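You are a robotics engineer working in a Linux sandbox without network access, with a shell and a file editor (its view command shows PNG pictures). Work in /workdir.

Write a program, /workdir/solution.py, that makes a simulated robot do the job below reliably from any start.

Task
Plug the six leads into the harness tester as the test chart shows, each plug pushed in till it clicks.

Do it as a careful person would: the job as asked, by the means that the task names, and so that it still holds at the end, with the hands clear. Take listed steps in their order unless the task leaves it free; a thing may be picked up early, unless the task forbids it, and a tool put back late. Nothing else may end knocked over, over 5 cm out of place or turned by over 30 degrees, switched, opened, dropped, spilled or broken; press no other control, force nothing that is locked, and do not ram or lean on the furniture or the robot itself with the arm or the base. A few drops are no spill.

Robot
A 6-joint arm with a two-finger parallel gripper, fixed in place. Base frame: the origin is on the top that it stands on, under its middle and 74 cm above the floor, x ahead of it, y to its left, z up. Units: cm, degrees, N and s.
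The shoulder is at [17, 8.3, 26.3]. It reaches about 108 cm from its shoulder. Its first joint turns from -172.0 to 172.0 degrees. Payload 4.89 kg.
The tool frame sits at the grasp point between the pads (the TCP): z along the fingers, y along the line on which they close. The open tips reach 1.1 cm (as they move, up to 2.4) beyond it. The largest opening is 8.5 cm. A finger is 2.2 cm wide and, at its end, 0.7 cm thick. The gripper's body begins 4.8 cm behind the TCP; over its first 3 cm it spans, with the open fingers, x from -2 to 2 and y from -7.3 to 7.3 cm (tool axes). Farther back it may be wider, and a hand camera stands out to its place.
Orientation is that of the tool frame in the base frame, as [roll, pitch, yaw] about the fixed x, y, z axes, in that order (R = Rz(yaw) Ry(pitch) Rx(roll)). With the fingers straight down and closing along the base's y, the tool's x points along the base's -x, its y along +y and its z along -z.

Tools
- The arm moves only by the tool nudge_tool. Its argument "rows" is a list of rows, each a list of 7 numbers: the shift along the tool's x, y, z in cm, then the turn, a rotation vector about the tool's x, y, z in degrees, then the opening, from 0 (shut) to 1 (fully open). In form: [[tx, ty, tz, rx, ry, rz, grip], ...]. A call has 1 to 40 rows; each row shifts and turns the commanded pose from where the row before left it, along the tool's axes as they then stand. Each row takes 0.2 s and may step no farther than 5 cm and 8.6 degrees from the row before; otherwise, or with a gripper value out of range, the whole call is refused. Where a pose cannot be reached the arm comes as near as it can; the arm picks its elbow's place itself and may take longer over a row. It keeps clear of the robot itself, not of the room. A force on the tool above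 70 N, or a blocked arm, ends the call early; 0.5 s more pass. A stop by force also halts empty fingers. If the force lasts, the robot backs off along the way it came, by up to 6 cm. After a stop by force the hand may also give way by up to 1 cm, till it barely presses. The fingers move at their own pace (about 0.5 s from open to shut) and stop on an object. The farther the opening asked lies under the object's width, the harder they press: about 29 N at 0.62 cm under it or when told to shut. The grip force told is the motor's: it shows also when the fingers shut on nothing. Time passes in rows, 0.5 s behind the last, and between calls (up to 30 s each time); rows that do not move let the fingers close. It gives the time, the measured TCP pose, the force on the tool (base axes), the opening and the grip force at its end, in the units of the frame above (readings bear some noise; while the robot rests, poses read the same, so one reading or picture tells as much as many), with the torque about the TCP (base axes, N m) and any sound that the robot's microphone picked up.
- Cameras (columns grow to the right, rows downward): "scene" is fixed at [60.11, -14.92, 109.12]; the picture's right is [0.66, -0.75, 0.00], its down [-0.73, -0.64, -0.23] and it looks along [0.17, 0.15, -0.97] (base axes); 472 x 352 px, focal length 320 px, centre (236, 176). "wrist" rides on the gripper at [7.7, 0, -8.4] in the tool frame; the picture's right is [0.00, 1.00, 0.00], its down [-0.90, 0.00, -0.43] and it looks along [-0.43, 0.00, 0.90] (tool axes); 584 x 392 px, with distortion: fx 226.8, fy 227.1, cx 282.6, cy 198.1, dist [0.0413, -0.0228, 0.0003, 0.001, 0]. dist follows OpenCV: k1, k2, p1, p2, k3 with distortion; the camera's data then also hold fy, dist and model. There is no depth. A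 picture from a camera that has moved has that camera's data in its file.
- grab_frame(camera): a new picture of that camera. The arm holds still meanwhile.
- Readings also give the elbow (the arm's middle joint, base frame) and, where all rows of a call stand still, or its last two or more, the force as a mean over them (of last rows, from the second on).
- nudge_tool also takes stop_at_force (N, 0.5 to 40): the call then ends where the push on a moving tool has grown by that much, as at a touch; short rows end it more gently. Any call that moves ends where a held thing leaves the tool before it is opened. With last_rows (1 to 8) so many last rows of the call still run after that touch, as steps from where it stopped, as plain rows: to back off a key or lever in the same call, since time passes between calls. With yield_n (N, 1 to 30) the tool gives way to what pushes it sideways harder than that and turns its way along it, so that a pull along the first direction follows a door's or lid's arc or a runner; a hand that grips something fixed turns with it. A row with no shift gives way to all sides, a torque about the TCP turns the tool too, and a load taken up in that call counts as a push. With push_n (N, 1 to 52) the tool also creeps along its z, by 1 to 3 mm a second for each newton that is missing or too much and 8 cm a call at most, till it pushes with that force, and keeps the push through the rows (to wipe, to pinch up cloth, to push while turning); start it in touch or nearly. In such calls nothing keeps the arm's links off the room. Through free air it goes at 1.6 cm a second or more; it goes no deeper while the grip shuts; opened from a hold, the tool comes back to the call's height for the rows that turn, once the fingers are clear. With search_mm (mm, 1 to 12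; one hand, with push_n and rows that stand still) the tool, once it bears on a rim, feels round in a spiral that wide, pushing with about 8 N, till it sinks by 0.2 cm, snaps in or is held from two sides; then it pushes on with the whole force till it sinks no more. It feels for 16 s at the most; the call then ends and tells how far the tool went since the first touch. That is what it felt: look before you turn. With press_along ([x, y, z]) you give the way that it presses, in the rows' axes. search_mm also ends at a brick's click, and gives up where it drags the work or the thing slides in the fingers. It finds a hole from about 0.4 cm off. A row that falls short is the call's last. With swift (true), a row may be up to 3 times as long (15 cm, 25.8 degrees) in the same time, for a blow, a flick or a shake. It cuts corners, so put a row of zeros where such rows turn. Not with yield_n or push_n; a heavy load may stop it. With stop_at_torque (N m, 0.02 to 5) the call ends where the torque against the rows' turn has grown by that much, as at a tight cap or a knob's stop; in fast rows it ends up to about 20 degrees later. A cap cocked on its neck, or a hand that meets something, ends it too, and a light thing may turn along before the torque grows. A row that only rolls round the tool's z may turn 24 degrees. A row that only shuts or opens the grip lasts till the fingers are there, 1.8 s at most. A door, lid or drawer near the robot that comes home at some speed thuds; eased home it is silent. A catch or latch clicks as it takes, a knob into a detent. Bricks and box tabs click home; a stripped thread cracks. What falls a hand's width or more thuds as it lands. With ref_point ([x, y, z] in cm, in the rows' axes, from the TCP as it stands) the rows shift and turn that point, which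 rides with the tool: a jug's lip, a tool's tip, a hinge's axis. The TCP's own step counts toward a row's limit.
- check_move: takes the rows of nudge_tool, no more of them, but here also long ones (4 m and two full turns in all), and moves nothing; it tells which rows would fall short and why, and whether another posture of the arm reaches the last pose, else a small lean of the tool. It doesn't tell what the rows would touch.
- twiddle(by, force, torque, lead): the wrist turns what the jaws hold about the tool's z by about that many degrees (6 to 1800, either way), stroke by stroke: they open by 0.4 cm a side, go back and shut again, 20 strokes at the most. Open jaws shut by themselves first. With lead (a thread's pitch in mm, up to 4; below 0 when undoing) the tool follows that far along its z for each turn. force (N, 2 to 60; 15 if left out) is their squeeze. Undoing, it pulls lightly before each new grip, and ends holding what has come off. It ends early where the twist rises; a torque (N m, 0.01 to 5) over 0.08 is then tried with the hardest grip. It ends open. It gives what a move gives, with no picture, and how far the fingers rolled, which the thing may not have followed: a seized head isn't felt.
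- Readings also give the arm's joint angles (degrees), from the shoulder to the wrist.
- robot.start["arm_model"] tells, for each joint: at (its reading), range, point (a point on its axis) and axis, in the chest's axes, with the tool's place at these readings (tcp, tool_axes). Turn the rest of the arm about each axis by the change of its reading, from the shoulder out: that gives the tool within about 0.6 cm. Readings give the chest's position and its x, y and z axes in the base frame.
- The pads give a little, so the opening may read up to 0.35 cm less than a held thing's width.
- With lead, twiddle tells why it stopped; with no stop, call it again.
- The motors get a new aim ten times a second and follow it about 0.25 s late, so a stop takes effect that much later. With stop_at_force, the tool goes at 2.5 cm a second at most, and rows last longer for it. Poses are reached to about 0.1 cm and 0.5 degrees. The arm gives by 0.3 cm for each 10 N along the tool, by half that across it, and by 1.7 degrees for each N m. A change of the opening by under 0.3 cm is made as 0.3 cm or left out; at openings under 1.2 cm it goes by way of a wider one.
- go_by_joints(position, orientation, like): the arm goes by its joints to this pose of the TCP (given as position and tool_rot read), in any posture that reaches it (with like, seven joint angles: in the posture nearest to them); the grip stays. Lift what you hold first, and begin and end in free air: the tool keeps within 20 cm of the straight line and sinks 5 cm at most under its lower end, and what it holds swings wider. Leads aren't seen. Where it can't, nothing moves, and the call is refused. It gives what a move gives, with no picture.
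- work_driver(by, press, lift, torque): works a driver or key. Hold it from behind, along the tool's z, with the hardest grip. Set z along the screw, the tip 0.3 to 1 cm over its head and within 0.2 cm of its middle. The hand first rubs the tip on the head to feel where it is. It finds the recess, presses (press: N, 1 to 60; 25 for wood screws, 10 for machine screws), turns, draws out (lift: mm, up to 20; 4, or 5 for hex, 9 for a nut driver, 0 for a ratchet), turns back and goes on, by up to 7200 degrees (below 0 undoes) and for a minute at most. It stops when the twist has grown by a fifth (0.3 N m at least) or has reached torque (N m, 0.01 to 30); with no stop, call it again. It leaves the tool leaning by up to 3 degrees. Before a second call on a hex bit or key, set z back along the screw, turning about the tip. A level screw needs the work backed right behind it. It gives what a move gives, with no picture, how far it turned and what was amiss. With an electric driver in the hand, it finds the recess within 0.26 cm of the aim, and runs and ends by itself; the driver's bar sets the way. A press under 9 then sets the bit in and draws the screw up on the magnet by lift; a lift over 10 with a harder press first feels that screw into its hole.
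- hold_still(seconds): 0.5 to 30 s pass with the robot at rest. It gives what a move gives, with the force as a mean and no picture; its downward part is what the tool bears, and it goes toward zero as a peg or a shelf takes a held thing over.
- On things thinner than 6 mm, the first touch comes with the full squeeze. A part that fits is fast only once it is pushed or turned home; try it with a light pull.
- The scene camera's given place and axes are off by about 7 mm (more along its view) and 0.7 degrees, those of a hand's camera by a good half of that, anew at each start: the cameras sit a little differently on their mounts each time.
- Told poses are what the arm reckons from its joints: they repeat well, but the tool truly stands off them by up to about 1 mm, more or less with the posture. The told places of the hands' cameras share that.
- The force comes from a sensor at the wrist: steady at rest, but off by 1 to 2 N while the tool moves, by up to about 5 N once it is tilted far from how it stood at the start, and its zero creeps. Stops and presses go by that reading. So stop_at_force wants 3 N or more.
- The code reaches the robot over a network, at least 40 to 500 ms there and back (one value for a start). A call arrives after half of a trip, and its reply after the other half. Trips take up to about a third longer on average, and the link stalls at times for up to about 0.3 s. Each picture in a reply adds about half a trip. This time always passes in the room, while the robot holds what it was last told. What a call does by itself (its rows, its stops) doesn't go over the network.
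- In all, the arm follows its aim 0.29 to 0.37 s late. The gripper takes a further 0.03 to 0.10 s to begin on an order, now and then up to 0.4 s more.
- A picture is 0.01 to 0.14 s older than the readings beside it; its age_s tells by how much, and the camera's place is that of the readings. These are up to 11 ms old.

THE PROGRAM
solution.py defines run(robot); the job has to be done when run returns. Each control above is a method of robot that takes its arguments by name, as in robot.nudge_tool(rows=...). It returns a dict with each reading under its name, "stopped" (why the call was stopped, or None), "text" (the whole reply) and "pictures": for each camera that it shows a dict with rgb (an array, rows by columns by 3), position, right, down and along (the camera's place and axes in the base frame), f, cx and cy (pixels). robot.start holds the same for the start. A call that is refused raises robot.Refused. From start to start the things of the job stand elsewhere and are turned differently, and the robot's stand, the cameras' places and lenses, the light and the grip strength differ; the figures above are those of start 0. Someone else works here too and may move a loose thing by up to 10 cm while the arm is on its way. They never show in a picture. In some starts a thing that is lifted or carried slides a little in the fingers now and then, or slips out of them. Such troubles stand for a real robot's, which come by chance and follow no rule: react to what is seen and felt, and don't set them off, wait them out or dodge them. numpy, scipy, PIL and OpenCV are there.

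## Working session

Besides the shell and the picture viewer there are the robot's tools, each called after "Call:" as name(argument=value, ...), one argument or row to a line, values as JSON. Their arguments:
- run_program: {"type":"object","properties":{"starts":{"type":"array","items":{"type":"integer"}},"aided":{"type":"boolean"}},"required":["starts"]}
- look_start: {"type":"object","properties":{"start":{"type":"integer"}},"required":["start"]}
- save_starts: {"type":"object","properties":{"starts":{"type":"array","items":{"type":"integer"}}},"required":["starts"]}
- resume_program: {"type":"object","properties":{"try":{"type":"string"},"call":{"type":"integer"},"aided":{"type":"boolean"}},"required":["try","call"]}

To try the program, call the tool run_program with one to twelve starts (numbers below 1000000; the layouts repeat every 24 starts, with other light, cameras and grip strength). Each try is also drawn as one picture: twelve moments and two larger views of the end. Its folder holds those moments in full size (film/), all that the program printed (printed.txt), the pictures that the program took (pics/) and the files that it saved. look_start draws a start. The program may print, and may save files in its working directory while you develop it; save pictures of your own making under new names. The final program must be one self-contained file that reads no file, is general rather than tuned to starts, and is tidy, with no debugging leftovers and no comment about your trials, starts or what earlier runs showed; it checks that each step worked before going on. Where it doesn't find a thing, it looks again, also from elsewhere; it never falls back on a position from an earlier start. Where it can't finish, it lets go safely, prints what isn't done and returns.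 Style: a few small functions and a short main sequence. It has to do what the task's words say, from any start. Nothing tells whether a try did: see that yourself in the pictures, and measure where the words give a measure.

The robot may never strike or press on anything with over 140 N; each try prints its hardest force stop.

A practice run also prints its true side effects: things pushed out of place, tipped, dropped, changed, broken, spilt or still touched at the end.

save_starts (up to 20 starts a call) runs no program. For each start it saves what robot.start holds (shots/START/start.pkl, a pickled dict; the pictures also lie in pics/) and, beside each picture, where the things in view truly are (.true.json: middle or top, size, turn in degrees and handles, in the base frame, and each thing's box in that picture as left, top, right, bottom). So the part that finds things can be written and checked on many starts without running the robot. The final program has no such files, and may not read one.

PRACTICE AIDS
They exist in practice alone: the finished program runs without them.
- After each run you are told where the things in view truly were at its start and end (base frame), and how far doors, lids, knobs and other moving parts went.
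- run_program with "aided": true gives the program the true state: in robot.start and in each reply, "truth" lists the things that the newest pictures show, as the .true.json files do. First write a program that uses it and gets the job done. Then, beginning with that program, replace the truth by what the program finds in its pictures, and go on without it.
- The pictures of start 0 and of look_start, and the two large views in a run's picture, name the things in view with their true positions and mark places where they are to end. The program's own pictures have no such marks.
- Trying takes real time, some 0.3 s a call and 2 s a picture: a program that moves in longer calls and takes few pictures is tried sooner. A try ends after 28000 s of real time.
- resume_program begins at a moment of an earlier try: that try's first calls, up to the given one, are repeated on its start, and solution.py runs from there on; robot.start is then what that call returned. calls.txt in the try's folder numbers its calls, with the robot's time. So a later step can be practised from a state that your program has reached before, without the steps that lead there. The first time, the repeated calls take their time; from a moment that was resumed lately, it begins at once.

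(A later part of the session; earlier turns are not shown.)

```bash
cd /workdir && cat p5_handle.py
```

```text
# ---------------------------------------------------------------- gripping

@dataclass
class Grasp:
    """A pose of the hand, its opening and the plug that it takes. A run-up along the plug clears what lies on it."""
    place: np.ndarray
    angles: np.ndarray
    opening: float
    plug: Plug
    run_up: float = 0.0
    cost: float = 0.0
    is_direct: bool = True
    widths: tuple = (0.9, 2.5)

    @property
    def pose(self):
        return self.place, self.angles

    def way_in(self):
        entry = self.place + self.run_up * turn("z", self.plug.angles[0])[:, 1]
        along = hand_axes(self.angles)[:, 2]
        return [(entry + height * along / along[2], self.angles) for height in (APPROACH, 4.0, 0.0)] + [self.pose]

    def landing(self):
        """Where the fingertips come down, and the line on which they close."""
        axes = hand_axes(self.angles)
        return self.way_in()[2][0] + TIP * axes[:, 2], axes[:, 1]

    def lands_on(self, plug):
        """Whether a finger would come down on some other plug."""
        tips = both_sides(lattice(((-1.3, 1.3), (self.opening / 2, self.opening / 2 + 1), (0.8, TIP)), (10, 4, 3)))
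        local = (self.way_in()[2][0] + tips @ hand_axes(self.angles).T - plug.place) @ plug.axes
        return ((local > [-1.1, -1.4, -2]) & (local < [1.1, 2.3, 1])).all(1).any()

    def nose_room(self):
        """How far the plug's nose stands out before the fingertips."""
        tips = self.place + corners(((-PAD_HALF, PAD_HALF), (0,), (TIP,))) @ hand_axes(self.angles).T
        return ((self.plug.points(NOSE_TIP) - tips) @ self.plug.axes[:, 1]).min()

    def carrying(self, nose, angles=(0, 0, 0)):
        """The hand's pose that has the plug's nose at this place, and the plug at these angles."""
        change = turn("ZYX", angles) @ self.plug.axes.T
        heading = self.angles[0] + wrap(angles[0] - self.plug.angles[0])
        return (nose + change @ (self.place - self.plug.points(NOSE_TIP)),
                hand_angles(change @ hand_axes(self.angles), heading))

    def carried(self, place, angles):
        """The plug, when the hand is at this pose."""
        change = hand_axes(angles) @ hand_axes(self.angles).T
        return Plug(self.plug.colour, place + change @ (self.plug.place - self.place),
                    Rotation.from_matrix(change @ self.plug.axes).as_euler("ZYX", degrees=True))

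    def either_way(self):
        """This grasp and, for a hand that stands steep enough, the same with the fingers swapped and the camera behind."""
        return [self] + [replace(self, angles=self.angles * [1, -1, -1] + [half_turn, 0, 0], cost=self.cost + 0.3)
                         for half_turn in (180, -180) if self.angles[2] < 25]

    def finger_clutter(self, sights, inner, place):
        """How much lies at the tips, beside the fingers (from some way off the middle) and between them, at a place."""
        axes, sides = hand_axes(self.angles).T, (inner, self.opening / 2 + 0.85)
        outside = [both_sides(lattice(((-1.3, 1.3), sides, depths), (9, 4, 5))) for depths in ((1.2, TIP - 0.1), (-2.4, 0.6))]
        between = lattice(((-1.2, 1.2), (-0.36 * self.opening, 0.36 * self.opening), (-2.4, 1.0)), (8, 9, 9))
        return np.array([*(clutter(sights, place + points @ axes) for points in outside),
                         other_leads(sights, place + between @ axes, self.plug)])


def cheapest_first(grasps):
    return sorted(grasps, key=lambda grasp: grasp.cost)


def twisted(plug, skew, roll):
    """A plug as it will lie between fingers that are turned and rolled by so much against it."""
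    return replace(plug, place=plug.place + abs(roll) / 50 * UP, angles=plug.angles + [skew, roll, 0])


def plug_grasp(plug, tilt, twist=(0, 0), front=0.85, lift=0.2, run_up=0.0):
    """Fingers on both sides of a plug, their front edge so far before its middle and their tips so high."""
    plug = twisted(plug, *twist)
    axes = hand_axes((0, 0, tilt))
    tips = corners(((-PAD_HALF, PAD_HALF), (0,), (TIP,))) @ axes.T
    place = [0, front - tips[:, 1].max(), lift - LYING_Z - tips[:, 2].min()]
    opening = 2.75 + 0.04 * abs(twist[0]) + 0.025 * abs(twist[1])
    return Grasp(plug.points(place), hand_angles(plug.axes @ axes, plug.angles[0]), opening, plug, run_up)


def seat_angles(arm, grasp, socket, roll=0):
    """The angles of a held plug at which the arm reaches a socket: square, or at the end of its reach a little askew."""
    deep = socket_place(socket) + [0, 0.6, 0]
    leans = (np.array([side * askew, side * askew / 10 + roll, 0]) for askew in np.arange(0, 6.5, 0.1) for side in (-1, 1))
    return next((angles for angles in leans if arm.in_reach(*grasp.carrying(deep, angles), margin=0.15)), None)


def tilt_costs(arm, plug, socket):
    """The tilts of the hand that get a plug into a socket, each with a cost that is nothing for the squarest."""
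    leans = {tilt: seat_angles(arm, plug_grasp(plug, tilt), socket) for tilt in TILTS}
    askew = {tilt: abs(lean[0]) for tilt, lean in leans.items() if lean is not None}
    if not askew:
        raise Trouble(f"{socket} is out of reach")
    best = min(askew, key=askew.get)
    return {tilt: 0.004 * abs(tilt - best) + 0.4 * (askew[tilt] - askew[best]) for tilt in askew}


def ways_to_socket(bench, grasp, socket):
    """Paths that lift a plug and bring it before its socket; a first plug spreads its lead along the bench's front."""
    mouth, lean = socket_place(socket), seat_angles(bench.arm, grasp, socket)
    nose = grasp.plug.points(NOSE_TIP)
    lanes = (-14, -10, -5) if len(bench.open_sockets(grasp.plug.colour)) == 2 else (-7, -4)
    if bench.loops_around(grasp.plug.place):
        lanes = sorted({max(lane, min(nose[1], -3.5)) for lane in lanes})
    lifted = raised(grasp.pose, CARRY_Z - grasp.plug.place[2])
    clear = lifted[0] - [0, max(nose[1] + 3.0, 0), 0], lifted[1]
    for lane in lanes if lean is not None else ():
        for inward in (1, 4):
            way = [lifted, clear, grasp.carrying(np.array([mouth[0] - inward * np.sign(mouth[0]), lane, CARRY_Z]), lean),
                   grasp.carrying(mouth + [0.12 * lean[0], -3.2, 1.2], lean)]
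            if bench.is_open_way([grasp.pose] + way, 2.0, ignore_seated=True):
                yield way
                break


def grasp_risk(bench, grasp, sights):
    """The risk that the fingers miss or meet something; a run-up may also sweep a lead against the nose or draw it taut."""
    plug, inner = grasp.plug, grasp.opening / 2 - 0.12
    risk = grasp.finger_clutter(sights, inner, grasp.way_in()[2][0]) @ [3, 5, 25]
    risk += 0.3 * bench.times_tried(grasp) + 6 * max(0.62 - plug.match, 0)
    if grasp.run_up:
        risk += 0.15 + 0.03 * max(grasp.run_up, 0) + grasp.finger_clutter(sights, inner, grasp.place) @ [0.4, 1.5, 0]
    if grasp.run_up > 3:
        ahead = plug.points(lattice(((-0.6, 0.6), (2.3, 4.8), (-0.5, 0.2)), (4, 14, 2)))
        risk += 3 * other_leads(sights, ahead, plug) + bench.strains(grasp.landing()[0], plug.points([0, -1.5, 0]))
    return risk


def plan_grasp(bench, plug, sights, socket):
    """The best grasp of a loose plug, or None. One that does not reach the socket serves to lay the plug elsewhere."""
    options, costs = [], tilt_costs(bench.arm, plug, socket)
    for tilt, twist, (front, lift), run_up in itertools.product(TILTS, TWISTS, HOLDS, (0, -2.3, 2, 4, 6)):
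        if run_up and (any(twist) or front < 0.5):
            continue
        grasp = replace(plug_grasp(plug, tilt, twist, front, lift, run_up), is_direct=tilt in costs and not twist[1])
        grasp.cost = (costs.get(tilt, 0.7) + 0.018 * abs(twist[0]) + 0.05 * abs(twist[1]) + 0.1 * (0.85 - front)
                      + 0.15 * (lift - 0.2) + grasp_risk(bench, grasp, sights))
        options += grasp.either_way()
    return next((grasp for grasp in cheapest_first(options)
                 if bench.can_take(grasp) and (not grasp.is_direct or any(ways_to_socket(bench, grasp, socket)))), None)


def pace(bench, place):
    """The step and the force limit for a move to or from a place: gentler among finished leads."""
    return {"step": 0.2, "force": 4.5} if bench.loops_around(place) else {"step": 0.5, "force": 6}


def take(bench, grasp, opening=0.0):
    """Come down on a grasp and shut the fingers; gives the width of what they hold."""
    arm = bench.arm
    over, near, entry, _ = grasp.way_in()
    bench.landings.append(grasp.landing())
    bench.travel(over, grasp.opening)
    arm.move(near)
    if not arm.move(entry, step=0.5, force=6):
        if arm.pose()[0][2] > entry[0][2] + 0.4:
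            log("landed", feel(arm), entry[0].round(1))
            raise Trouble("the fingers came down on something")
        arm.shift(0.12 * UP)
    if grasp.run_up and not arm.shift(grasp.place - entry[0], **pace(bench, entry[0])):
        back_out(bench, grasp)
        raise Trouble("the fingers ran into something")
    return arm.grip(opening)


def back_out(bench, grasp):
    """Open the fingers and undo a run-up, so that a lead that it swept along lies slack again."""
    bench.arm.grip(grasp.opening)
    bench.arm.move(grasp.way_in()[2], step=0.4, force=8)


def let_go(bench):
    """Open the fingers a little and draw them out, up and away from the tester."""
    arm = bench.arm
    if arm.opening <= 1:
        arm.grip(np.clip(arm.reply["grip_width"] + 0.9, 1.6, FULL_OPEN))
    place, angles = arm.pose()
    if place[2] < SAFE_Z:
        along = hand_axes(angles)[:, 2]
        out = place + 2.5 * along / along[2], angles
        ways = [out, raised(out, max(SAFE_Z + 1 - out[0][2], 1))], [raised((place, angles), SAFE_Z + 1 - place[2])]
        arm.move(*ways[not arm.in_reach(*ways[0][-1])], step=1.0, force=15)


# ---------------------------------------------------------------- moving a plug to a better spot

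def hides(colour, plug):
    """How much a lead, once it hangs between its sockets, is in the way of a loose plug."""
    left, right = (socket_place(name)[0] for name in CHART[colour])
    x = np.linspace(left, right, 41)
    y = -4 - 0.43 * np.sqrt(CABLE_LENGTH ** 2 - (right - left) ** 2) * (1 - abs(np.linspace(-1, 1, 41)) ** 1.5)
    near = np.clip(1.6 - np.hypot(x - plug.place[0], y - plug.place[1]).min() / 3.5, 0, 1)
    inside = left < plug.place[0] < right and plug.place[1] > np.interp(plug.place[0], x, y)
    beneath = np.clip([2 - abs(plug.place[0] - x[[0, -1]]).min() / 2.7, 2.25 + plug.place[1] / 4], 0, 1).prod()
    return max(near, 0.5 * inside, 3 * beneath)


def exposure(bench, spot):
    """How much the other leads, and the finished ones above all, are in the way of a plug laid on some spot."""
    return max(hides(colour, spot) * (1 if bench.open_sockets(colour) else 1.6) for colour in CHART if colour != spot.colour)


def reach_cost(bench, spot, tilts):
    """The cost of the best plain grasp of a plug on some spot, given the costs of the hand's tilts."""
    grasps = [grasp for tilt in tilts for grasp in replace(plug_grasp(spot, tilt), cost=tilts[tilt]).either_way()]
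    return next((grasp.cost for grasp in cheapest_first(grasps) if bench.can_take(grasp)), 2.0)


def free_spots(bench, plug, sights, socket):
    """Poses to which a plug can be swung on its cable, with room to be gripped there: each a cost and a pose, best first."""
    anchors = [socket_place(name) + [0, -4, 0] for name in CHART[plug.colour] if name in bench.seated]
    room = lattice(((-2.8, 2.8), (-4.5, 2.5), (-0.5, 1.7)), (12, 15, 2))
    tilts, spots = tilt_costs(bench.arm, plug, socket), []
    for across, along in itertools.product(np.arange(-15.0, 16.0, 2.5), np.arange(-20.0, 11.0, 2.5)):
        place = (plug.place + turn("z", plug.angles[0]) @ [across, along, 0]) * [1, 1, 0] + LYING_Z * UP
        spot = Plug(plug.colour, place, np.array([wrap(plug.angles[0] - np.degrees(np.arctan(across / 14))), 0, 0]))
        is_slack = all(np.linalg.norm(place - anchor) < CABLE_LENGTH - 4 for anchor in anchors)
        if is_slack and -27 < place[1] < -7 and abs(place[0]) < 38 and np.hypot(across, along) > 3:
            points = spot.points(room)
            unseen = 1 - np.max([sight.shows("shown", points) for sight in sights], axis=0).mean()
            spots.append((6 * clutter(sights, points, plug.colour) + 0.7 * unseen + 0.015 * np.hypot(across, along)
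                          + 0.004 * abs(spot.angles[0]) + 0.012 * abs(place[1] + 19) + bench.chance.uniform(0, 0.1)
                          + 0.8 * exposure(bench, spot) + 2 * bench.would_loop(plug, place), spot))
    return sorted(((cost + reach_cost(bench, spot, tilts), spot) for cost, spot in sorted(spots, key=cost_of)[:50]), key=cost_of)


def pinches(bench, plug, pieces, sights):
    """Pinches on some pieces (cost, place, heading) of a plug's cable; those on this cable alone and with room come first."""
    flat = Plug(plug.colour, plug.place * [1, 1, 0] + LYING_Z * UP, plug.angles * [1, 0, 0])
    options = []
    for cost, point, heading in pieces:
        around = lattice(((-0.6, 0.6), (-1.5, 1.5), (0, 0.3)), (5, 11, 2)) @ turn("z", heading).T
        cost += 2 * clutter(sights, point + around, plug.colour)
        for side, skew, tilt in itertools.product((0, 180), (0, -25, 25), (5, 25, 45)):
            angles = np.array([wrap(heading + side + skew), 0.0, tilt])
            axes = hand_axes(angles)
            lowest = point + turn("z", angles[0]) @ [0, -PAD_HALF * (1 - tilt / 60), max(0.06 - point[2], -1.3)]
            grasp = Grasp(lowest - TIP * axes[:, 2] + PAD_HALF * axes[:, 0], angles, 1.6 + 0.03 * abs(skew), flat,
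                          widths=(0.12, 0.55))
            if bench.is_free(*grasp.pose, grasp.opening):
                grasp.cost = (cost + 0.003 * tilt + 0.005 * abs(skew) + 0.0005 * abs(angles[0]) + 0.3 * bench.times_tried(grasp)
                              + grasp.finger_clutter(sights, 0.5 + 0.02 * abs(skew), grasp.place) @ [4, 8, 15]
                              + bench.chance.uniform(0, 0.1))
                options.append(grasp)
    return filter(bench.can_take, cheapest_first(options))


def cable_grasps(bench, plug, sights):
    """Pinches on a plug's cable, best close behind the plug."""
    pieces = [(0.025 * abs(step - 1.5), point, heading)
              for step, (point, heading, seen) in enumerate(trace_cable(sights, plug, 18)) if seen > 0.6]
    pieces += [(0.3 + 0.025 * np.linalg.norm(point - plug.place), point, heading)
               for point, heading in cable_pieces(sights, plug.colour) if 3.5 < np.linalg.norm(point - plug.place) < 20]
    return pinches(bench, plug, pieces, sights)


def swept_clutter(grasp, path, sights):
    """How much lies in the way of the fingertips and of the plug, as the shut hand follows a path."""
    plug_points = lattice(((-0.9, 0.9), (-2.5, 2.2), (-0.2, 1.0)), (3, 6, 2))
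    tip_points = lattice(((-1.1, 1.1), (-0.55 * grasp.opening, 0.55 * grasp.opening), (0, TIP)), (3, 3, 3))
    total = 0.0
    for start, end in zip([grasp.pose] + path, path):
< truncated lines 268-490 >
...(bench, grasp, plug):
    """Open the fingers and shut them anew on a plug that lies so; gives that grasp, or None where there is no room."""
    place, angles = grasp.carrying(plug.points(NOSE_TIP), plug.angles)
    if not bench.is_free(place, angles, grasp.opening):
        return None
    bench.arm.grip(grasp.opening)
    bench.arm.move((place, angles), force=6)
    bench.arm.grip(0.0)
    log("regrip", plug.angles.round(), bench.arm.reply["grip_width"])
    return replace(grasp, place=place, angles=angles, plug=plug)


def pick_up(bench, planned):
    """Take a plug, and again where it stands on an edge or has moved in the fingers; gives the grasp as it came out."""
    grasp, width = planned, take(bench, planned)
    log("grasp", grasp.angles.round(1), grasp.opening, "run-up", grasp.run_up, round(grasp.cost, 2), width, grasp.is_direct)
    for roll in (14, -14, 28, -28) if 2.09 < width < 2.55 else ():
        if abs(bench.arm.reply["grip_width"] - PLUG_WIDTH) > 0.1:
            grasp = regrip(bench, planned, twisted(planned.plug, 0, roll)) or grasp
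    try:
        held = check_hold(bench, grasp)
        has_moved = np.linalg.norm(held.plug.place - grasp.plug.place) > 0.28 or abs(held.plug.angles - grasp.plug.angles)[0] > 1.8
        again = has_moved and regrip(bench, grasp, held.plug)
        return check_hold(bench, again) if again else held
    except Trouble:
        back_out(bench, planned)
        raise


def set_aside(bench, grasp, sights, socket):
    """Lay a held plug on a free spot; one that lay on its side is rolled on the way."""
    spots = [spot for _, spot in free_spots(bench, grasp.plug, sights, socket)[:30]]
    spots.sort(key=lambda spot: bench.strains(grasp.plug.place, spot.place))
    roll = bench.chance.choice((-30, 30)) if bench.arm.reply["grip_width"] < 1.78 else 0
    lay_down(bench, grasp, [*spots[:2], grasp.plug], roll)
    let_go(bench)


def insert(bench, grasp, sights, socket):
    """Take a plug, carry it to its socket and push it home. One held amiss is set aside, and one that fails put back."""
    grasp = slide_out(bench, pick_up(bench, grasp), sights)
    bench.landings.pop()
    if not (grasp.is_direct and grasp.nose_room() > 1.05 and -0.12 < bench.arm.reply["grip_width"] - PLUG_WIDTH < 0.2):
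        return set_aside(bench, grasp, sights, socket)
    try:
        carry(bench, grasp, socket)
        grasp = check_hold(bench, grasp)
        clicked = push_home(bench, grasp, socket)
    except Trouble as trouble:
        log("failed", trouble)
        lay_down(bench, grasp, [grasp.plug])
        raise
    let_go(bench)
    if not clicked:
        return reseat(bench, socket)
    bench.seated.add(socket)
    if abs(grasp.carried(*bench.arm.pose()).angles[0]) > 2:
        tamp(bench, socket)


# ---------------------------------------------------------------- plugs that stick in their sockets

def grasp_in_socket(bench, socket, gap, from_behind=False):
    """A grasp on a plug that stands so far out of its socket: on its sides, or behind its shoulders."""
    for roll, tilt in itertools.product((0, -3.5, 3.5, -7, 7, -9, 9), (32, 42, 22)):
        plug = Plug(COLOUR_OF[socket], socket_place(socket) + [0, SEATED_Y - gap, 0], np.array([0.0, roll, 0.0]))
        behind = {"front": BODY[0, 1], "lift": LYING_Z - 2 * PAD_HALF * np.sin(np.radians(tilt))}
        grasp = plug_grasp(plug, tilt, **behind if from_behind else {})
        if bench.can_take(grasp, ignore_seated=True) and bench.arm.in_reach(grasp.place + [0, 1.5, 0], grasp.angles):
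            return grasp
    raise Trouble(f"the plug in {socket} is out of reach")


def tamp(bench, socket):
    """Push the plug in a socket on from behind, a fingertip on each side of its cable; says whether it clicked."""
    arm, heard = bench.arm, len(bench.arm.sounds)
    take(bench, grasp_in_socket(bench, socket, 1.1, from_behind=True), opening=1.0)
    arm.shift([0, 2.5, 0], step=0.15, force=24)
    log("tamp", socket, arm.sounds[heard:], feel(arm)[:22])
    arm.shift([0, -0.9, 0], step=0.5, force=24)
    let_go(bench)
    return "snap" in arm.sounds[heard:]


def reseat(bench, socket):
    """Push home a plug that sticks short of its seat; one that stays stuck is drawn out for a new try."""
    clicked = socket in bench.seated
    bench.seated.discard(socket)
    for _ in range(3):
        clicked |= tamp(bench, socket)
        gap = bench.look_at_sockets([socket])[0].get(socket)
        if gap is None:
            return
        if clicked and gap < FLUSH:
            return bench.seated.add(socket)
    grasp = grasp_in_socket(bench, socket, gap)
    if abs(take(bench, grasp) - PLUG_WIDTH) < 0.25:
        lay_down(bench, grasp, [Plug(grasp.plug.colour, np.array([0.8 * grasp.place[0], -12, LYING_Z]), np.zeros(3))])
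    raise Trouble(f"the plug did not click into {socket}")


def check_sockets(bench, names):
    """Look at some sockets, and push home the plugs that stick in them short of the click; says whether all was well."""
    gaps, _ = bench.look_at_sockets(names)
    doubtful = [name for name in names if name not in bench.seated or gaps.get(name, np.inf) > FLUSH]
    bench.seated -= set(doubtful) - set(gaps)
    for name in [name for name in doubtful if name in gaps]:
        try:
            reseat(bench, name)
        except Trouble as trouble:
            log("TROUBLE", trouble)
            let_go(bench)
    return not doubtful


def press_flush(bench):
    """Push once more on plugs that stand askew or out farther than the rest; a black outline comes out a little short."""
    for _ in range(2):
        gaps, skews = bench.look_at_sockets(bench.seated)
        gaps = {name: gap + 0.07 * (COLOUR_OF[name] == "black") for name, gap in gaps.items()}
        proud = [name for name, gap in gaps.items() if gap > np.median(list(gaps.values())) + 0.07 or skews[name] > 0.15]
        for name in proud:
            tamp(bench, name)
        if not proud:
            return


# ---------------------------------------------------------------- drawing a lead out of the way

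def hook_pose(place, heading):
    """The pose that has the fingertips just over the bench at some place, and lower beyond the bench's edge."""
    axes = hand_axes((heading, 0, HOOK_TILT))
    height = 0.04 if place[1] > BENCH_FRONT - 6 else -0.4
    return [*place[:2], height - PAD_HALF * axes[2, 0]] - TIP * axes[:, 2], np.array([heading, 0, HOOK_TILT])


def hook_start(plugs, sights):
    """A bare place between the two legs of a loose lead and the place of its bend, or None."""
    footprint = lattice(((-1.3, 1.3), (-1.3, 1.3), (0.1, 0.4)), (9, 9, 2))
    legs = [[point for point, _, _ in trace_cable(sights, plug, 15)] for plug in plugs]
    for step, (left, right) in reversed(list(enumerate(zip(*legs)))[7:]):
        place = (left + right) / 2 * [1, 1, 0]
        if 3.2 < np.linalg.norm(left - right) < 9 and place[1] > BENCH_FRONT + 1 and clutter(sights, place + footprint) < 0.06:
            rod = place - (plugs[0].place + plugs[1].place) / 2 * [1, 1, 0]
            return place, place + (18 - step) * rod / np.linalg.norm(rod)
    return None


def drags(bench, plugs, sights):
    """Ways to draw a loose lead to the front by its bend: each a cost, the plugs as they would trail, and a path."""
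    start = hook_start(plugs, sights)
    if start is None:
        return
    (landing, bend), colour = start, plugs[0].colour
    heading = np.degrees(np.arctan2(bend[0] - landing[0], landing[1] - bend[1]))
    body, fingers, room = (lattice(((-half, half), span, (-0.6, 0)), (13, 13, 2))
                           for half, span in ((1.0, (-2, 0)), (2.6, (-2, 0)), (2.4, (-3.5, 2.5))))
    for way in (0, -18, 18):
        path = [hook_pose(landing, heading), hook_pose(bend, heading)]
        cost = 0.2 + 0.003 * abs(way) + 0.3 * sum(np.linalg.norm(landing - old) < 3 for old, _ in bench.landings)
        for far in range(2, 25, 2):
            swing = (way - heading) * (1 - np.exp(-far / 18))
            place = bend - far * turn("z", way)[:, 1]
            path = path + [hook_pose(place, heading + swing)]
            trailing = [Plug(colour, place + turn("z", swing) @ (plug.place - bend), plug.angles + [swing, 0, 0])
                        for plug in plugs]
            cost += 0.01 + 2 * sum(clutter(sights, plug.points(body), colour) for plug in trailing)
            cost += 4 * clutter(sights, place + LYING_Z * UP + fingers @ turn("z", heading + swing).T, colour)
            if cost > 0.7 or min(plug.place[1] for plug in trailing) < PARKING_Y or not bench.is_free(*raised(path[-1], 1), HOOK_OPENING):
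                break
            yield cost + 4 * sum(clutter(sights, plug.points(room), colour) for plug in trailing), trailing, path


def draw_back(bench, path):
    """Set the shut fingers down inside a lead's bend, open them to its width and draw it along a path."""
    arm = bench.arm
    bench.landings.append((path[0][0] * [1, 1, 0], UP))
    bench.travel(raised(path[0], APPROACH), 0.6)
    arm.move(raised(path[0], 2))
    if arm.move(raised(path[0], 0.2), step=0.5, force=6):
        arm.grip(HOOK_OPENING)
        arm.move(*path, step=0.5, force=8)
        log("hook end", bool(arm.reply["stopped"]), feel(arm), path[-1][0].round(1))
        arm.shift(0.8 * turn("z", arm.pose()[1][0])[:, 1] + 0.2 * UP, step=0.5, force=8)
    arm.grip(1.6)
    let_go(bench)


# ---------------------------------------------------------------- what to do next

def pair_ends(plugs, sockets):
    """Loose plugs with their sockets, the left one with A. First comes the one that spreads the lead more."""
    if len(sockets) == 1 or len(plugs) == 1:
        return [(plugs[0], min(sockets, key=lambda name: abs(socket_place(name)[0] - plugs[0].place[0])))]
    right = sum(plug.axes[:, 0] for plug in plugs) + [0.3, 0, 0]
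    left, right = sorted(plugs, key=lambda plug: plug.place @ right)
    spreads = [np.linalg.norm(socket_place(name) - other.place) for name, other in zip(sockets, (right, left))]
    ends = [(left, sockets[0]), (right, sockets[1])][::1 if spreads[0] > spreads[1] else -1]
    return ends if min(spreads) > 9 else ends[:1]


def fetch_unseen(bench, colour):
    """Draw out by its cable a plug that shows nowhere on the bench, as if it lay beneath its socket."""
    socket = bench.chance.choice(bench.open_sockets(colour))
    plug = Plug(colour, np.array([socket_place(socket)[0], -3.0, LYING_Z]), np.zeros(3))
    if not pull_free(bench, plug, [bench.look_from(plug.place + [side, -4, 22]) for side in (-6, 6)], socket):
        raise Trouble(f"no loose {colour} plug was found")


def plug_in(bench, colour, tries=12):
    """Get one more plug of a lead into its socket, freeing it first where it is awkward; says whether it went."""
    open_before, pulls, misses = bench.open_sockets(colour), 0, 0
    for attempt in range(tries):
        try:
            plugs = bench.find(colour)
            if not plugs:
                fetch_unseen(bench, colour)
                continue
            ends = pair_ends(plugs, bench.open_sockets(colour))
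            plug, socket = ends[attempt // 4 % len(ends)]
            plug, sights = bench.inspect(plug)
            grasp = plan_grasp(bench, plug, sights, socket)
            log("plug", colour, socket, plug.place.round(2), plug.angles.round(1), round(plug.match, 2), grasp and round(grasp.cost, 2), truth_near(bench, plug))
            risk = (grasp.cost if grasp else np.inf) + 0.3 * misses - 0.5 * pulls - 0.6
            pulls += risk > 0
            if not (risk > 0 and pull_free(bench, plug, sights, socket, budget=0.8 + 5 * risk)) and grasp:
                insert(bench, grasp, sights, socket)
        except Trouble as trouble:
            log("TROUBLE", trouble)
            misses += 1
            let_go(bench)
            bench.go_home()
            check_sockets(bench, bench.open_sockets(colour))
        if "pop" in bench.arm.sounds:
            check_sockets(bench, COLOUR_OF)
            bench.arm.sounds.clear()
        if bench.seated.intersection(open_before):
            return True
    return False


def hindrance(colour, own_plugs, plugs):
    """How much a lead, as it is carried to its sockets and then hangs there, hinders taking some other plugs."""
    swept = [socket_place(name)[0] for name in CHART[colour]] + [plug.place[0] for plug in own_plugs]
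    return sum(hides(colour, plug) + 0.18 * (min(swept) < plug.place[0] < max(swept)) for plug in plugs)


def plan_leads(bench, found, sights):
    """The best lead to plug in next, and the path of a drag that should come before it, if any.

    The best order takes upper, begun and entangled leads early, and hinders the other plugs least, where they lie
    or are drawn to. Of two entangled leads the one with more slack comes second. Only a lead that crosses no other is drawn.
    """
    over, options, harm = crossings(sights, found), {}, {}
    for late, plugs in found.items():
        entangled = [other for other in found if {(late, other), (other, late)} <= over]
        is_urgent = entangled or len(bench.open_sockets(late)) == 1 or any(bench.loops_around(plug.place) for plug in plugs)
        options[late] = [(0.0, plugs, None)]
        if not is_urgent and len(plugs) == 2 and not any(late in pair for pair in over):
            options[late] += drags(bench, plugs, sights)
        for early in found:
            harm[early, late] = (np.array([hindrance(early, found[early], option[1]) for option in options[late]])
                                 + 1.2 * ((late, early) in over) + 0.4 * bool(is_urgent)
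                                 + 0.2 * (early in entangled) * max(socket_span(late) - socket_span(early), 0))

    def costs(order):
        return [np.array([option[0] for option in options[late]]) + sum(harm[early, late] for early in order[:number])
                for number, late in enumerate(order)]

    order = min(itertools.permutations(found), key=lambda order: sum(cost.min() for cost in costs(order)))
    chosen = [options[colour][cost.argmin()] for colour, cost in zip(order, costs(order))]
    log({colour: ([(*p.place[:2].round().astype(int).tolist(), round(p.angles[0])) for p in plugs]) for colour, plugs in found.items()})
    log("ORDER", " ".join(f"{colour[:3]}{cost.min():.1f}" + "".join("<" + a[:3] for a, b in over if b == colour) + (f"(drag {option[1][0].place[:2].round()})" if option[2] else "") for colour, cost, option in zip(order, costs(order), chosen)))
    return order[0], min((option for option in chosen if option[2]), key=cost_of, default=[None])[-1]


def next_lead(bench, colours):
    """Draw back the leads that would come to lie under others, and give the lead to plug in next."""
    for _ in colours:
        colour, path = plan_leads(bench, *bench.survey(colours))
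        if path is None:
            break
        try:
            draw_back(bench, path)
        except Trouble as trouble:
            log("TROUBLE", trouble)
            let_go(bench)
    return colour
```

```bash
cd /workdir && sed -n 262,495p p5_handle.py
```

```text
def swept_clutter(grasp, path, sights):
    """How much lies in the way of the fingertips and of the plug, as the shut hand follows a path."""
    plug_points = lattice(((-0.9, 0.9), (-2.5, 2.2), (-0.2, 1.0)), (3, 6, 2))
    tip_points = lattice(((-1.1, 1.1), (-0.55 * grasp.opening, 0.55 * grasp.opening), (0, TIP)), (3, 3, 3))
    total = 0.0
    for start, end in zip([grasp.pose] + path, path):
        points = [np.vstack([grasp.carried(place, angles).points(plug_points), place + tip_points @ hand_axes(angles).T])
                  for place, angles in in_steps([start, end], 1.0, 90.0)[1:]]
        total += np.linalg.norm(end[0] - start[0]) * clutter(sights, np.vstack(points), grasp.plug.colour)
    return total


def pull_paths(bench, grasp, plug, spot):
    """Paths, with their costs, that bring a plug to a spot: a near pinch lifts or steers it, a far one only draws it."""
    rod, move = (grasp.place - plug.place) * [1, 1, 0], (spot.place - plug.place) * [1, 1, 0]
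    drawn = move @ rod / np.linalg.norm(rod)
    if np.linalg.norm(rod) < 8:
        end = grasp.carrying(spot.points(NOSE_TIP), spot.angles)
        costs = {0.7: 0.1 * max(-drawn, 0), 4.0: 2.0 * bench.strains(plug.place, spot.place)}
    else:
        end = grasp.place + move, grasp.angles
        costs = {0.7: 0.1 * (np.linalg.norm(move) - drawn) + 0.05 * max(8 - drawn, 0)}
    for lift, cost in costs.items() if end[0][1] > BENCH_FRONT + 1 else ():
        yield cost + bench.strains(grasp.place, end[0]), [raised(grasp.pose, lift), raised(end, lift), raised(end, 0.3)]


def cable_pulls(bench, plug, sights, socket):
    """Ways to bring a plug to a free spot by its cable: each a cost, a pinch and a path."""
    spots = free_spots(bench, plug, sights, socket)[:40]
    return [(grasp.cost + spot_cost + path_cost + 0.6 * swept_clutter(grasp, path[:2], sights), grasp, path)
            for grasp in itertools.islice(cable_grasps(bench, plug, sights), 6) for spot_cost, spot in spots
            for path_cost, path in pull_paths(bench, grasp, plug, spot)]


def front_grasps(bench, plug, sights, crowd):
    """Grips on the front of a plug or on its nose alone that miss the other plugs of a crowd; the safest come first."""
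    options = []
    for (skew, roll), run_up, (tilt, front, opening) in itertools.product(TWISTS, (0, 1.5), FRONT_HOLDS):
        grasp = plug_grasp(plug, tilt, (skew, roll), front, run_up=run_up)
        grasp.opening = opening + 0.015 * front * abs(skew) + 0.025 * abs(roll)
        if not any(grasp.lands_on(other) for other in crowd if other is not plug):
            grasp.cost = 0.008 * abs(skew) + 0.025 * abs(roll) + 0.1 * (front - 2) + grasp_risk(bench, grasp, sights)
            options += grasp.either_way()
    return filter(bench.can_take, cheapest_first(options))


def nose_pulls(bench, plug, sights, crowd):
    """Ways to draw a plug out of a tangle by its front, best away from a crowd of plugs: each a cost, a grasp and a path."""
    room = lattice(((-2.2, 2.2), (-1.6, 2.6), (-0.5, 1.2)), (12, 10, 3))
    beside = sum((other.place - plug.place) @ plug.axes[:, 0] for other in crowd)
    for grasp in itertools.islice(front_grasps(bench, plug, sights, crowd), 3):
        for across, along in ((0, 4), (0, 6), (-2.5, 4), (2.5, 4), (-4, 2), (4, 2), (-4, 6), (4, 6)):
            place = plug.place + turn("z", plug.angles[0]) @ [across, along, 0]
            spot = Plug(plug.colour, place, plug.angles - [5 * across, 0, 0])
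            nose = spot.points(NOSE_TIP)
            end = grasp.carrying(nose, spot.angles)
            path = [raised(grasp.pose, 0.3), raised(end, 0.3), end]
            if BENCH_FRONT + 3 < nose[1] < -2:
                yield (grasp.cost + 6 * clutter(sights, spot.points(room), plug.colour) + 0.03 * across * np.clip(beside, -2, 2)
                       + 0.6 * swept_clutter(grasp, path[1:2], sights) + 2 * bench.strains(plug.place, nose)
                       + 0.4 * exposure(bench, spot), grasp, path)


def neighbours(bench, plug, sights):
    """The loose plugs that lie against a plug."""
    guesses = [guess for colour in CHART if bench.open_sockets(colour) for guess in guess_plugs(sights[0], colour, plug.place, 4.0)]
    others = distinct([fit_plug(sights, guess) for guess in distinct(guesses)])
    return [other for other in others if other.match > 0.55 and 1.6 < np.linalg.norm(other.place - plug.place) < 3.8]


def plan_pull(bench, plug, sights, socket, budget):
    """The cheapest grasp and path that free a plug, or None. A plug that lies against it may be drawn away instead."""
    crowd = [plug] + neighbours(bench, plug, sights[:2])
    options = [(cost + 0.6 * (len(crowd) > 1), *way) for cost, *way in cable_pulls(bench, plug, sights, socket)]
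    options += [way for drawn in crowd if drawn.match > 0.5 for way in nose_pulls(bench, drawn, sights, crowd)]
    for cost, grasp, path in sorted(options, key=cost_of):
        if cost < budget and bench.is_open_way(path, grasp.opening):
            log("pull", grasp.plug.colour, "nose" * (grasp.widths[0] > 0.5), round(cost, 2), round(grasp.cost, 2), [o.colour for o in crowd[1:]], grasp.place.round(1), grasp.angles.round(), "lift", round(path[0][0][2] - grasp.place[2], 1), "by", (path[1][0] - path[0][0])[:2].round(1))
            return grasp, path
    return None


def pull_free(bench, plug, sights, socket, budget=np.inf):
    """Make room to grip an awkward plug; says whether a way was found that costs no more than some budget."""
    plan = plan_pull(bench, plug, sights + bench.look_behind(plug), socket, budget)
    if plan is None:
        return False
    arm, (grasp, path) = bench.arm, plan
    width = take(bench, grasp)
    log("pinch", width)
    if not grasp.widths[0] < width < grasp.widths[1]:
        raise Trouble(f"the {grasp.plug.colour} lead was not gripped alone")
    if not arm.move(*path, step=0.4, force=4):
        log("pull stopped", feel(arm))
        back = (grasp.place - arm.pose()[0]) * [1, 1, 0]
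        arm.shift(back * 3 / max(np.linalg.norm(back), 7.5), step=0.4, force=4)
        arm.shift((path[-1][0] - arm.pose()[0]) * UP, step=0.4, force=4)
    bench.last_seen[grasp.plug.colour] = grasp.carried(*arm.pose()).place
    let_go(bench)
    return True


def lay_down(bench, grasp, spots, roll=0):
    """Lay a held plug on the first of these spots that the hand gets to."""
    arm = bench.arm
    place, angles = arm.pose()
    if grasp.carried(place, angles).points(NOSE_TIP)[1] > -2.5 and place[2] > SOCKET_Z:
        arm.shift([0, -3, 0], step=0.5, force=25)
    for spot in spots:
        start = arm.pose()
        end = grasp.carrying(spot.points(NOSE_TIP) + (0.2 + abs(roll) / 30) * UP, spot.angles + [0, roll, 0])
        path = [raised(start, max(CARRY_Z - grasp.carried(*start).place[2], 0)), raised(end, CARRY_Z - spot.place[2]), end]
        if arm.reply["grip_width"] > 1 and bench.is_open_way([start] + path, 2.0, ignore_seated=True):
            log("lay down", spot.place.round(1), spot.angles.round(), roll)
            if arm.move(*path[:2], **pace(bench, spot.place)):
                arm.move(end, step=0.5, force=5)
                bench.last_seen[spot.colour] = spot.place
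                return
    if arm.reply["grip_width"] > 1 and grasp.carried(*arm.pose()).place[1] < -7:
        arm.shift((grasp.place - arm.pose()[0]) * UP, step=0.5, force=4)


# ---------------------------------------------------------------- plugging in

def check_hold(bench, grasp):
    """Look at a held plug; where its nose shows from the front, correct the grasp by how far it has slid and turned."""
    arm, colour = bench.arm, grasp.plug.colour
    if not 1.45 < arm.reply["grip_width"] < 2.5:
        raise Trouble(f"the {colour} plug is not between the fingers")
    view, plug = arm.look(), grasp.carried(*arm.pose())
    window = np.zeros(view.picture["rgb"].shape[:2], np.uint8)
    for box in (((-0.85, 0.85), (-2.6, 1.6), (0.6, 0.8)), ((-1.6, 1.6), (1.5, 3.4), (0.6, 0.8))):
        cv2.fillConvexPoly(window, cv2.convexHull(view.pixels(plug.points(corners(box))).round().astype(np.int32)), 1)
    sight = Sight(view, arm.white, window == 0)
    if is_straddled(sight, plug):
        raise Trouble(f"another lead is between the fingers with the {colour} plug")
    if (view.place - plug.place) @ plug.axes[:, 1] < -5 or sight.shows("shown", plug.points(NOSE)).max() < 0.5:
        return grasp
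    fitted = fit_plug([sight], plug)
    if fitted.match < 0.6:
        fitted = max(fitted, fit_plug([sight], replace(plug, place=plug.points([0, -1.2, 0]))), key=lambda fit: fit.match)
    slid, turned = (fitted.place - plug.place) @ plug.axes[:, 1], wrap(fitted.angles[0] - plug.angles[0])
    log("hold", arm.reply["grip_width"], "slid", round(slid, 2), "turned", round(turned, 1), round(fitted.match, 2), round(plug.angles[0]), truth_near(bench, plug))
    if fitted.match < 0.3 or not -1.7 < slid < 1.0 or abs(turned) > 15:
        raise Trouble(f"the {colour} plug is not in its place between the fingers")
    aside = (fitted.place - plug.place) @ view.axes[:, 0]
    if fitted.match > 0.7 and abs(aside) < 0.3 and abs(turned) < 3:
        arm.centre_camera(aside)
        log("aside", round(aside, 2), arm.mount[0].round(2))
    place = grasp.plug.points([-0.45 * np.radians(turned), slid, 0])
    return replace(grasp, plug=Plug(colour, place, grasp.plug.angles + [turned, 0, 0]))


def press(bench, grasp, socket, lean):
    """Push a held plug at its socket, and rock it where it sticks; says whether it clicked, and how deep it went."""
    arm = bench.arm
    for pitch in (0, 6, -6):
        heard, nose = len(arm.sounds), grasp.carried(*arm.pose()).points(NOSE_TIP)
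        angles = lean + [0, 0, pitch]
        arm.move(grasp.carrying(nose, angles), grasp.carrying(nose * [1, 0, 1] + [0, 2.3, 0], angles),
                 step=0.15, force=22 + abs(lean[0]))
        depth = grasp.carried(*arm.pose()).points(NOSE_TIP)[1]
        log("push", socket, (0, 0, pitch), (grasp.carried(*arm.pose()).points(NOSE_TIP) - socket_place(socket)).round(2), arm.reply["grip_width"], arm.sounds[heard:], bool(arm.reply["stopped"]), lean.round(1))
        if arm.sounds[heard:][-1:] == ["snap"]:
            return True, depth
        if arm.reply["grip_width"] < 1.5 or depth > 1.2:
            raise Trouble(f"the plug gave way in the fingers at {socket}")
        if depth < 0.25 or not arm.reply["stopped"] or abs(lean[0]) > 2:
            break
    return False, depth


def is_wedged(arm):
    """Whether the held plug resists a small move to the side."""
    start = arm.pose()
    free = arm.shift([-0.6 * np.sign(start[0][0]), 0, 0], step=0.1, force=6)
    arm.move(start, step=0.2, force=20)
    return not free


def push_home(bench, grasp, socket):
    """Get a held plug into its socket, aiming about the best place so far till it enters; says whether it clicked."""
    arm, aim, deepest = bench.arm, socket_place(socket) + [0, -0.7, -0.05], 0.25
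    for x, z, roll in AIMS:
        lean = seat_angles(arm, grasp, socket, roll)
        if lean is None:
            continue
        nose = grasp.carried(*arm.pose()).points(NOSE_TIP)
        out = [grasp.carrying(nose * [1, 0, 1] + [0, -0.7, 0], lean)] if nose[1] > -0.7 else []
        arm.move(*out, grasp.carrying(aim + [x, 0, z], lean), step=0.5, force=25 if out else 10)
        clicked, depth = press(bench, grasp, socket, lean)
        if clicked or depth > 0.3 and is_wedged(arm):
            return clicked
        if depth > deepest:
            aim, deepest = aim + [x, 0, z], depth
    raise Trouble(f"the plug did not enter {socket}")


def slide_out(bench, grasp, sights):
    """Slide a held plug low over the bench till no other lead lies on it and it can be lifted; gives the grasp there."""
    beside = lattice(((-1.35, 1.35), (-4.0, 2.6), (0.4, 2.8)), (2, 34, 3))
    options = []
    for across, along in itertools.product((0, -2.5, 2.5), (0, -2, 2, -3.5, 3.5, -5, 5)):
        pose = grasp.place + turn("z", grasp.plug.angles[0]) @ [across, along, 0.4], grasp.angles
        plug = grasp.carried(*pose)
        is_clear = plug.points(NOSE)[:, 1].max() < -0.7 and bench.is_free(*pose, 2.0)
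        if across == along == 0 or is_clear and along * grasp.run_up >= 0 and not bench.strains(grasp.place, pose[0]):
            options.append((7 * clutter(sights, plug.points(beside), plug.colour) + 0.5 * swept_clutter(grasp, [pose], sights)
                            + 0.03 * abs(along) + 0.06 * abs(across) + 0.3 * bool(grasp.run_up and not along)
                            + (not is_clear), across, along, pose))
    log("out", [(round(float(o[0]), 2), *o[1:3]) for o in (options[0], min(options))])
    pose = min(options)[-1]
    bench.arm.move(pose, **pace(bench, pose[0]))
    place, angles = raised(pose, -0.4)
    return replace(grasp, place=place, plug=grasp.carried(place, angles))


def carry(bench, grasp, socket):
    """Bring a held plug before its socket; where its lead catches, take another way."""
    for way in ways_to_socket(bench, grasp, socket):
        if bench.arm.move(*way, **pace(bench, grasp.plug.place)):
            return
        log("caught", feel(bench.arm))
        if bench.arm.reply["grip_width"] < 1.5:
            raise Trouble(f"the {grasp.plug.colour} plug slipped from the fingers")
    raise Trouble(f"the {grasp.plug.colour} plug did not get to {socket}")


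def regrip(bench, grasp, plug):
    """Open the fingers and shut them anew on a plug that lies so; gives that grasp, or None where there is no room."""
    place, angles = grasp.carrying(plug.points(NOSE_TIP), plug.angles)
    if not bench.is_free(place, angles, grasp.opening):
        return None
    bench.arm.grip(grasp.opening)
```

```bash
cd /workdir && cat p4_bench.py main_x.py
```

```text
# ---------------------------------------------------------------- getting about and looking

def lattice(box, counts):
    return np.array(list(itertools.product(*(np.linspace(*side, count) for side, count in zip(box, counts)))))


def both_sides(points):
    return np.vstack([points, points * [1, -1, 1]])


def raised(pose, height):
    return pose[0] + height * UP, pose[1]


def socket_span(colour):
    return np.linalg.norm(np.subtract(*map(socket_place, CHART[colour])))


def slack(colour, place):
    """How much cable is to spare when a lead runs from one of its sockets by way of some place to the other."""
    return CABLE_LENGTH - sum(np.linalg.norm(place - socket_place(name) + [0, 4, 0]) for name in CHART[colour])


@functools.lru_cache
def hand_points(opening):
    """Points that fill the fingers, their links, the gripper's body and the camera, in the tool frame."""
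    gap = opening / 2
    tip = TIP - 1.3 * (opening / FULL_OPEN) ** 2.5
    boxes = (((-1.1, 1.1), (gap, gap + 0.75), (0.5, tip)), ((-1.1, 1.1), (gap, gap + 1.3), (-2.7, 0.5)),
             ((-1.9, 1.9), (0, min(gap + 3.2, 7.3)), (-4.8, -2.7)), ((-2, 2), (0, min(gap + 4.8, 7.3)), (-7.8, -4.8)),
             ((-4, 4), (0, 6), (-22, -7.8)), ((4, 10.2), (0, 2.5), (-12, -6.5)))
    return both_sides(np.vstack([lattice(box, (3, 4, 4)) for box in boxes]))


class Bench:
    """The work place: what is plugged in, where the hand may go, and what the camera finds."""

    def __init__(self, arm):
        self.arm = arm
        self.seated = set()
        self.last_seen = {}
        self.loose = {}
        self.mirages = []
        self.landings = []
        self.chance = np.random.default_rng(0)
        self.hub = {name: arm.reply[reading] for name, reading in
                    (("position", "position"), ("orientation", "tool_rot"), ("like", "joint angles"))}

    def open_sockets(self, colour):
        return [name for name in CHART[colour] if name not in self.seated]

    def loops_around(self, place):
        """The finished leads that hang around a place or close by it."""
        return [colour for colour, (left, right) in CHART.items() if not self.open_sockets(colour)
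                and slack(colour, place) > -2.5 and socket_place(left)[0] - 2 < place[0] < socket_place(right)[0] + 2]

    def strains(self, start, end):
        """Whether a move would draw taut a finished lead that hangs around its start."""
        return any(slack(colour, end) < min(slack(colour, start) - 0.3, 1.0) for colour in self.loops_around(start))

    def would_loop(self, plug, place):
        """Whether moving a plug to some place takes it up to or across its lead's other plug."""
        sides = [(np.array([plug.place, place]) - other.place) @ other.axes[:, 0] for other in self.loose.get(plug.colour, ())
                 if 1.6 < np.linalg.norm(other.place - plug.place) < 14]
        return any(after * np.sign(before) < min(abs(before), 3.5) for before, after in sides)

    def is_free(self, place, angles, opening, ignore_seated=False):
        """Whether the hand reaches this pose, clear of the robot, the bench, the tester, its chart and seated plugs."""
        points = place + hand_points(opening) @ hand_axes(angles).T
        if not self.arm.in_reach(place, angles) or np.hypot(*self.arm.from_shoulder(points).T[:2]).min() < BASE_ROOM:
            return False
        boxes = [((-CASE_HALF - 0.6, -0.4, 0), (CASE_HALF + 0.6, 25, CASE_TOP + 0.6)), ((-18, 8, 0), (18, 25, 60))]
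        boxes += [(socket_place(name) - [half, length, half], socket_place(name) + [half, 0, half])
                  for name in self.seated for half, length in ((1.2, 2.9), (0.8, 5.3)) if not ignore_seated]
        return points[:, 2].min() > 0 and not any(((points > low) & (points < high)).all(1).any() for low, high in boxes)

    def is_open_way(self, path, opening, ignore_seated=False):
        """Whether the hand is free all along a path of poses."""
        return all(self.is_free(*pose, opening, ignore_seated) for pose in in_steps(path, 2.0, 10.0)[1:])

    def can_take(self, grasp, ignore_seated=False):
        way = grasp.way_in()
        return self.is_free(*way[0], grasp.opening) and self.is_open_way(way, grasp.opening, ignore_seated)

    def times_tried(self, grasp):
        """How often the fingertips have come down in vain about where and how they would for this grasp."""
        tips, across = grasp.landing()
        return sum(np.linalg.norm(tips - old[0]) < 1.2 and abs(across @ old[1]) > 0.985 for old in self.landings)

    def travel(self, goal, opening):
        """Bring the empty hand to a pose above everything on the bench."""
        arm, start = self.arm, self.arm.pose()
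        arm.opening = opening
        for between in ([], [HUB], [raised(start, 8), HUB], [raised(start, 8), HUB, raised(goal, 8)]):
            if self.is_open_way([start, *between, goal], opening):
                return arm.move(*between, goal)
        raise Trouble("there is no way to a pose")

    def go_home(self):
        """Bring the hand back to the hub; from an awkward posture, by the joints."""
        try:
            self.travel(HUB, FULL_OPEN)
        except Trouble:
            self.arm.shift(8 * UP, force=15)
            self.arm.reply = self.arm.call("go_by_joints", **self.hub)

    def look_from(self, camera, at_sockets=False):
        """A sight straight down from this camera place, or from the nearest one that the arm reaches."""
        inward = np.array([-camera[0], -18 - camera[1], 0]) / max(np.hypot(camera[0], 18 + camera[1]), 1)
        for step in range(0, 30, 2):
            for angles in ((0, 0, 25), (0, -15, 25), (0, 15, 25), (0, 0, 40)):
                pose = camera + step * inward - hand_axes(angles) @ CAMERA, angles
                if self.is_free(*pose, FULL_OPEN):
                    self.travel(pose, FULL_OPEN)
                    return Sight(self.arm.look(), self.arm.white, self.arm.hand, () if at_sockets else self.seated)
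        raise Trouble("there is no place to look from")

    def loose_plugs(self, colour, finds):
        """The likeliest of some finds, as many as the lead has loose plugs, and noted for the next search."""
        def belief(plug):
            return plug.match - 0.15 * sum(np.linalg.norm(plug.place - place) < 2 for place in self.mirages)

        plugs = self.loose[colour] = sorted(distinct(finds), key=belief, reverse=True)[:len(self.open_sockets(colour))]
        if plugs:
            self.last_seen[colour] = np.mean([plug.place for plug in plugs], axis=0)
        return plugs, len(plugs) == len(self.open_sockets(colour)) and belief(plugs[-1]) > 0.68

    def find(self, colour):
        """The loose plugs of one colour; looks from place to place till it is sure of all of them or has been to all."""
        near, finds = self.last_seen.get(colour, HUB[0]), []
        first = (near[0], min(near[1] - 3, -8), 27)
        for camera in [first] + sorted(SURVEY, key=lambda camera: abs(camera[0] - first[0])):
            finds += find_plugs(self.look_from(np.array(camera, float)), colour)
            plugs, sure = self.loose_plugs(colour, finds)
            if sure:
                break
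        return plugs

    def survey(self, colours):
        """The loose plugs that a sweep along the bench shows, by colour, and its sights."""
        side = 1 if self.arm.pose()[0][0] < 0 else -1
        sights = [self.look_from(np.array(camera, float)) for camera in sorted(SURVEY[:5])[::side]]
        return {colour: self.loose_plugs(colour, sum((find_plugs(sight, colour) for sight in sights), []))[0]
                for colour in colours}, sights

    def inspect(self, rough):
        """Measure a plug from both of its sides; gives the plug and the two sights."""
        across = turn("z", rough.angles[0])[:, 0]
        above = np.array([rough.place[0], min(rough.place[1] - 2, -4.5 - 6.5 * abs(across[1])), 20.0])
        sights = [self.look_from(above + side * 6.5 * across) for side in (1, -1)]
        plug = measure_plug(sights, rough)
        if plug.match < 0.6:
            self.mirages.append(rough.place)
        if plug.match < 0.35:
            raise Trouble(f"the {plug.colour} plug is no longer there")
        return plug, sights

    def look_behind(self, plug):
        """Two wide sights of the bench behind a plug and toward the front."""
        behind = plug.points([0, -8, 0])
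        middle = np.array([0.85 * behind[0], (behind[1] - 20) / 2, 26.0])
        return [self.look_from(middle + [side, 0, 0]) for side in (-5, 5)]

    def look_at_sockets(self, names):
        """By socket, how far the plug that sticks in it stands out and askew; empty ones are left out."""
        sights, gaps, skews = {}, {}, {}
        for name in sorted(names, key=lambda name: socket_place(name)[0]):
            stations = sorted(sorted((-28, -18, -9, 0, 9, 18, 28), key=lambda x: abs(x - socket_place(name)[0]))[:2])
            for x in stations:
                sights[x] = sights.get(x) or self.look_from(np.array([x, -2.5, 19.0]), at_sockets=True)
            pair = [sights[x] for x in stations]
            gap = socket_gap(pair, name)
            log("socket", name, gap and round(gap, 2), truth_near(self, Plug(COLOUR_OF[name], socket_place(name) + [0, SEATED_Y, 0], np.zeros(3))))
            if gap is not None:
                gaps[name], skews[name] = gap, socket_skew(pair, name)
        return gaps, skews

def run(robot):
    arm = Arm(robot); calibrate(arm); bench = Bench(arm)
    found, sights = bench.survey(CHART)
    over = crossings(sights, found)
    pair = [c for c in CHART if any({(c, o), (o, c)} <= over for o in CHART)]
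    log(over, pair)
    options = []
    for colour in pair:
        for plug in found[colour]:
            pieces = [(0.04 * abs(step - 17), point, heading) for step, (point, heading, seen) in enumerate(trace_cable(sights, plug, 21)) if seen > 0.6 and step > 10]
            options += list(itertools.islice(pinches(bench, plug, pieces, sights), 1))
    grasp = cheapest_first(options)[0]
    log(grasp.plug.colour, grasp.place.round(1), grasp.angles.round(), grasp.cost)
    log(take(bench, grasp))
    towards = arm.from_shoulder(grasp.place) @ turn("z", arm.tester[2]) * [-1, -1, 0]; towards /= np.linalg.norm(towards)
    for d in range(0, 30, 2):
        top = np.array([*grasp.place[:2], 34.0]) + d * towards + [0, 4, 0], grasp.angles
        if bench.is_open_way([raised(grasp.pose, 1), top], 1.0): break
    log("top", top, d)
    for a in (0.35, 0.7, 1.0):
        log(arm.move((grasp.place + a * (top[0] - grasp.place), grasp.angles), step=0.6, force=6), feel(arm))
        arm.picture("scene"); arm.picture()
    rod = (np.mean([p.place for p in found[grasp.plug.colour]], axis=0) - grasp.place) * [1, 1, 0]; rod /= np.linalg.norm(rod)
    end = np.array([top[0][0], -31, grasp.place[2] + 0.3])
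    arc = [(end + [0, 0, 0] + 21 * (1 - np.cos(t)) * rod + 23 * np.sin(t) * UP, grasp.angles) for t in np.radians([90, 70, 50, 30, 15, 0])]
    arc = [raised(arc[0], 8)] + arc
    log([bench.is_free(*p, 1.0) for p in arc])
    for p in arc:
        if bench.is_free(*p, 1.0): log(arm.move(p, step=0.6, force=6), feel(arm))
    let_go(bench)
    found, sights = bench.survey(CHART)
    log(crossings(sights, found), {c: [(p.place.round(1), p.angles.round(), round(p.match,2)) for p in found[c]] for c in pair})
```

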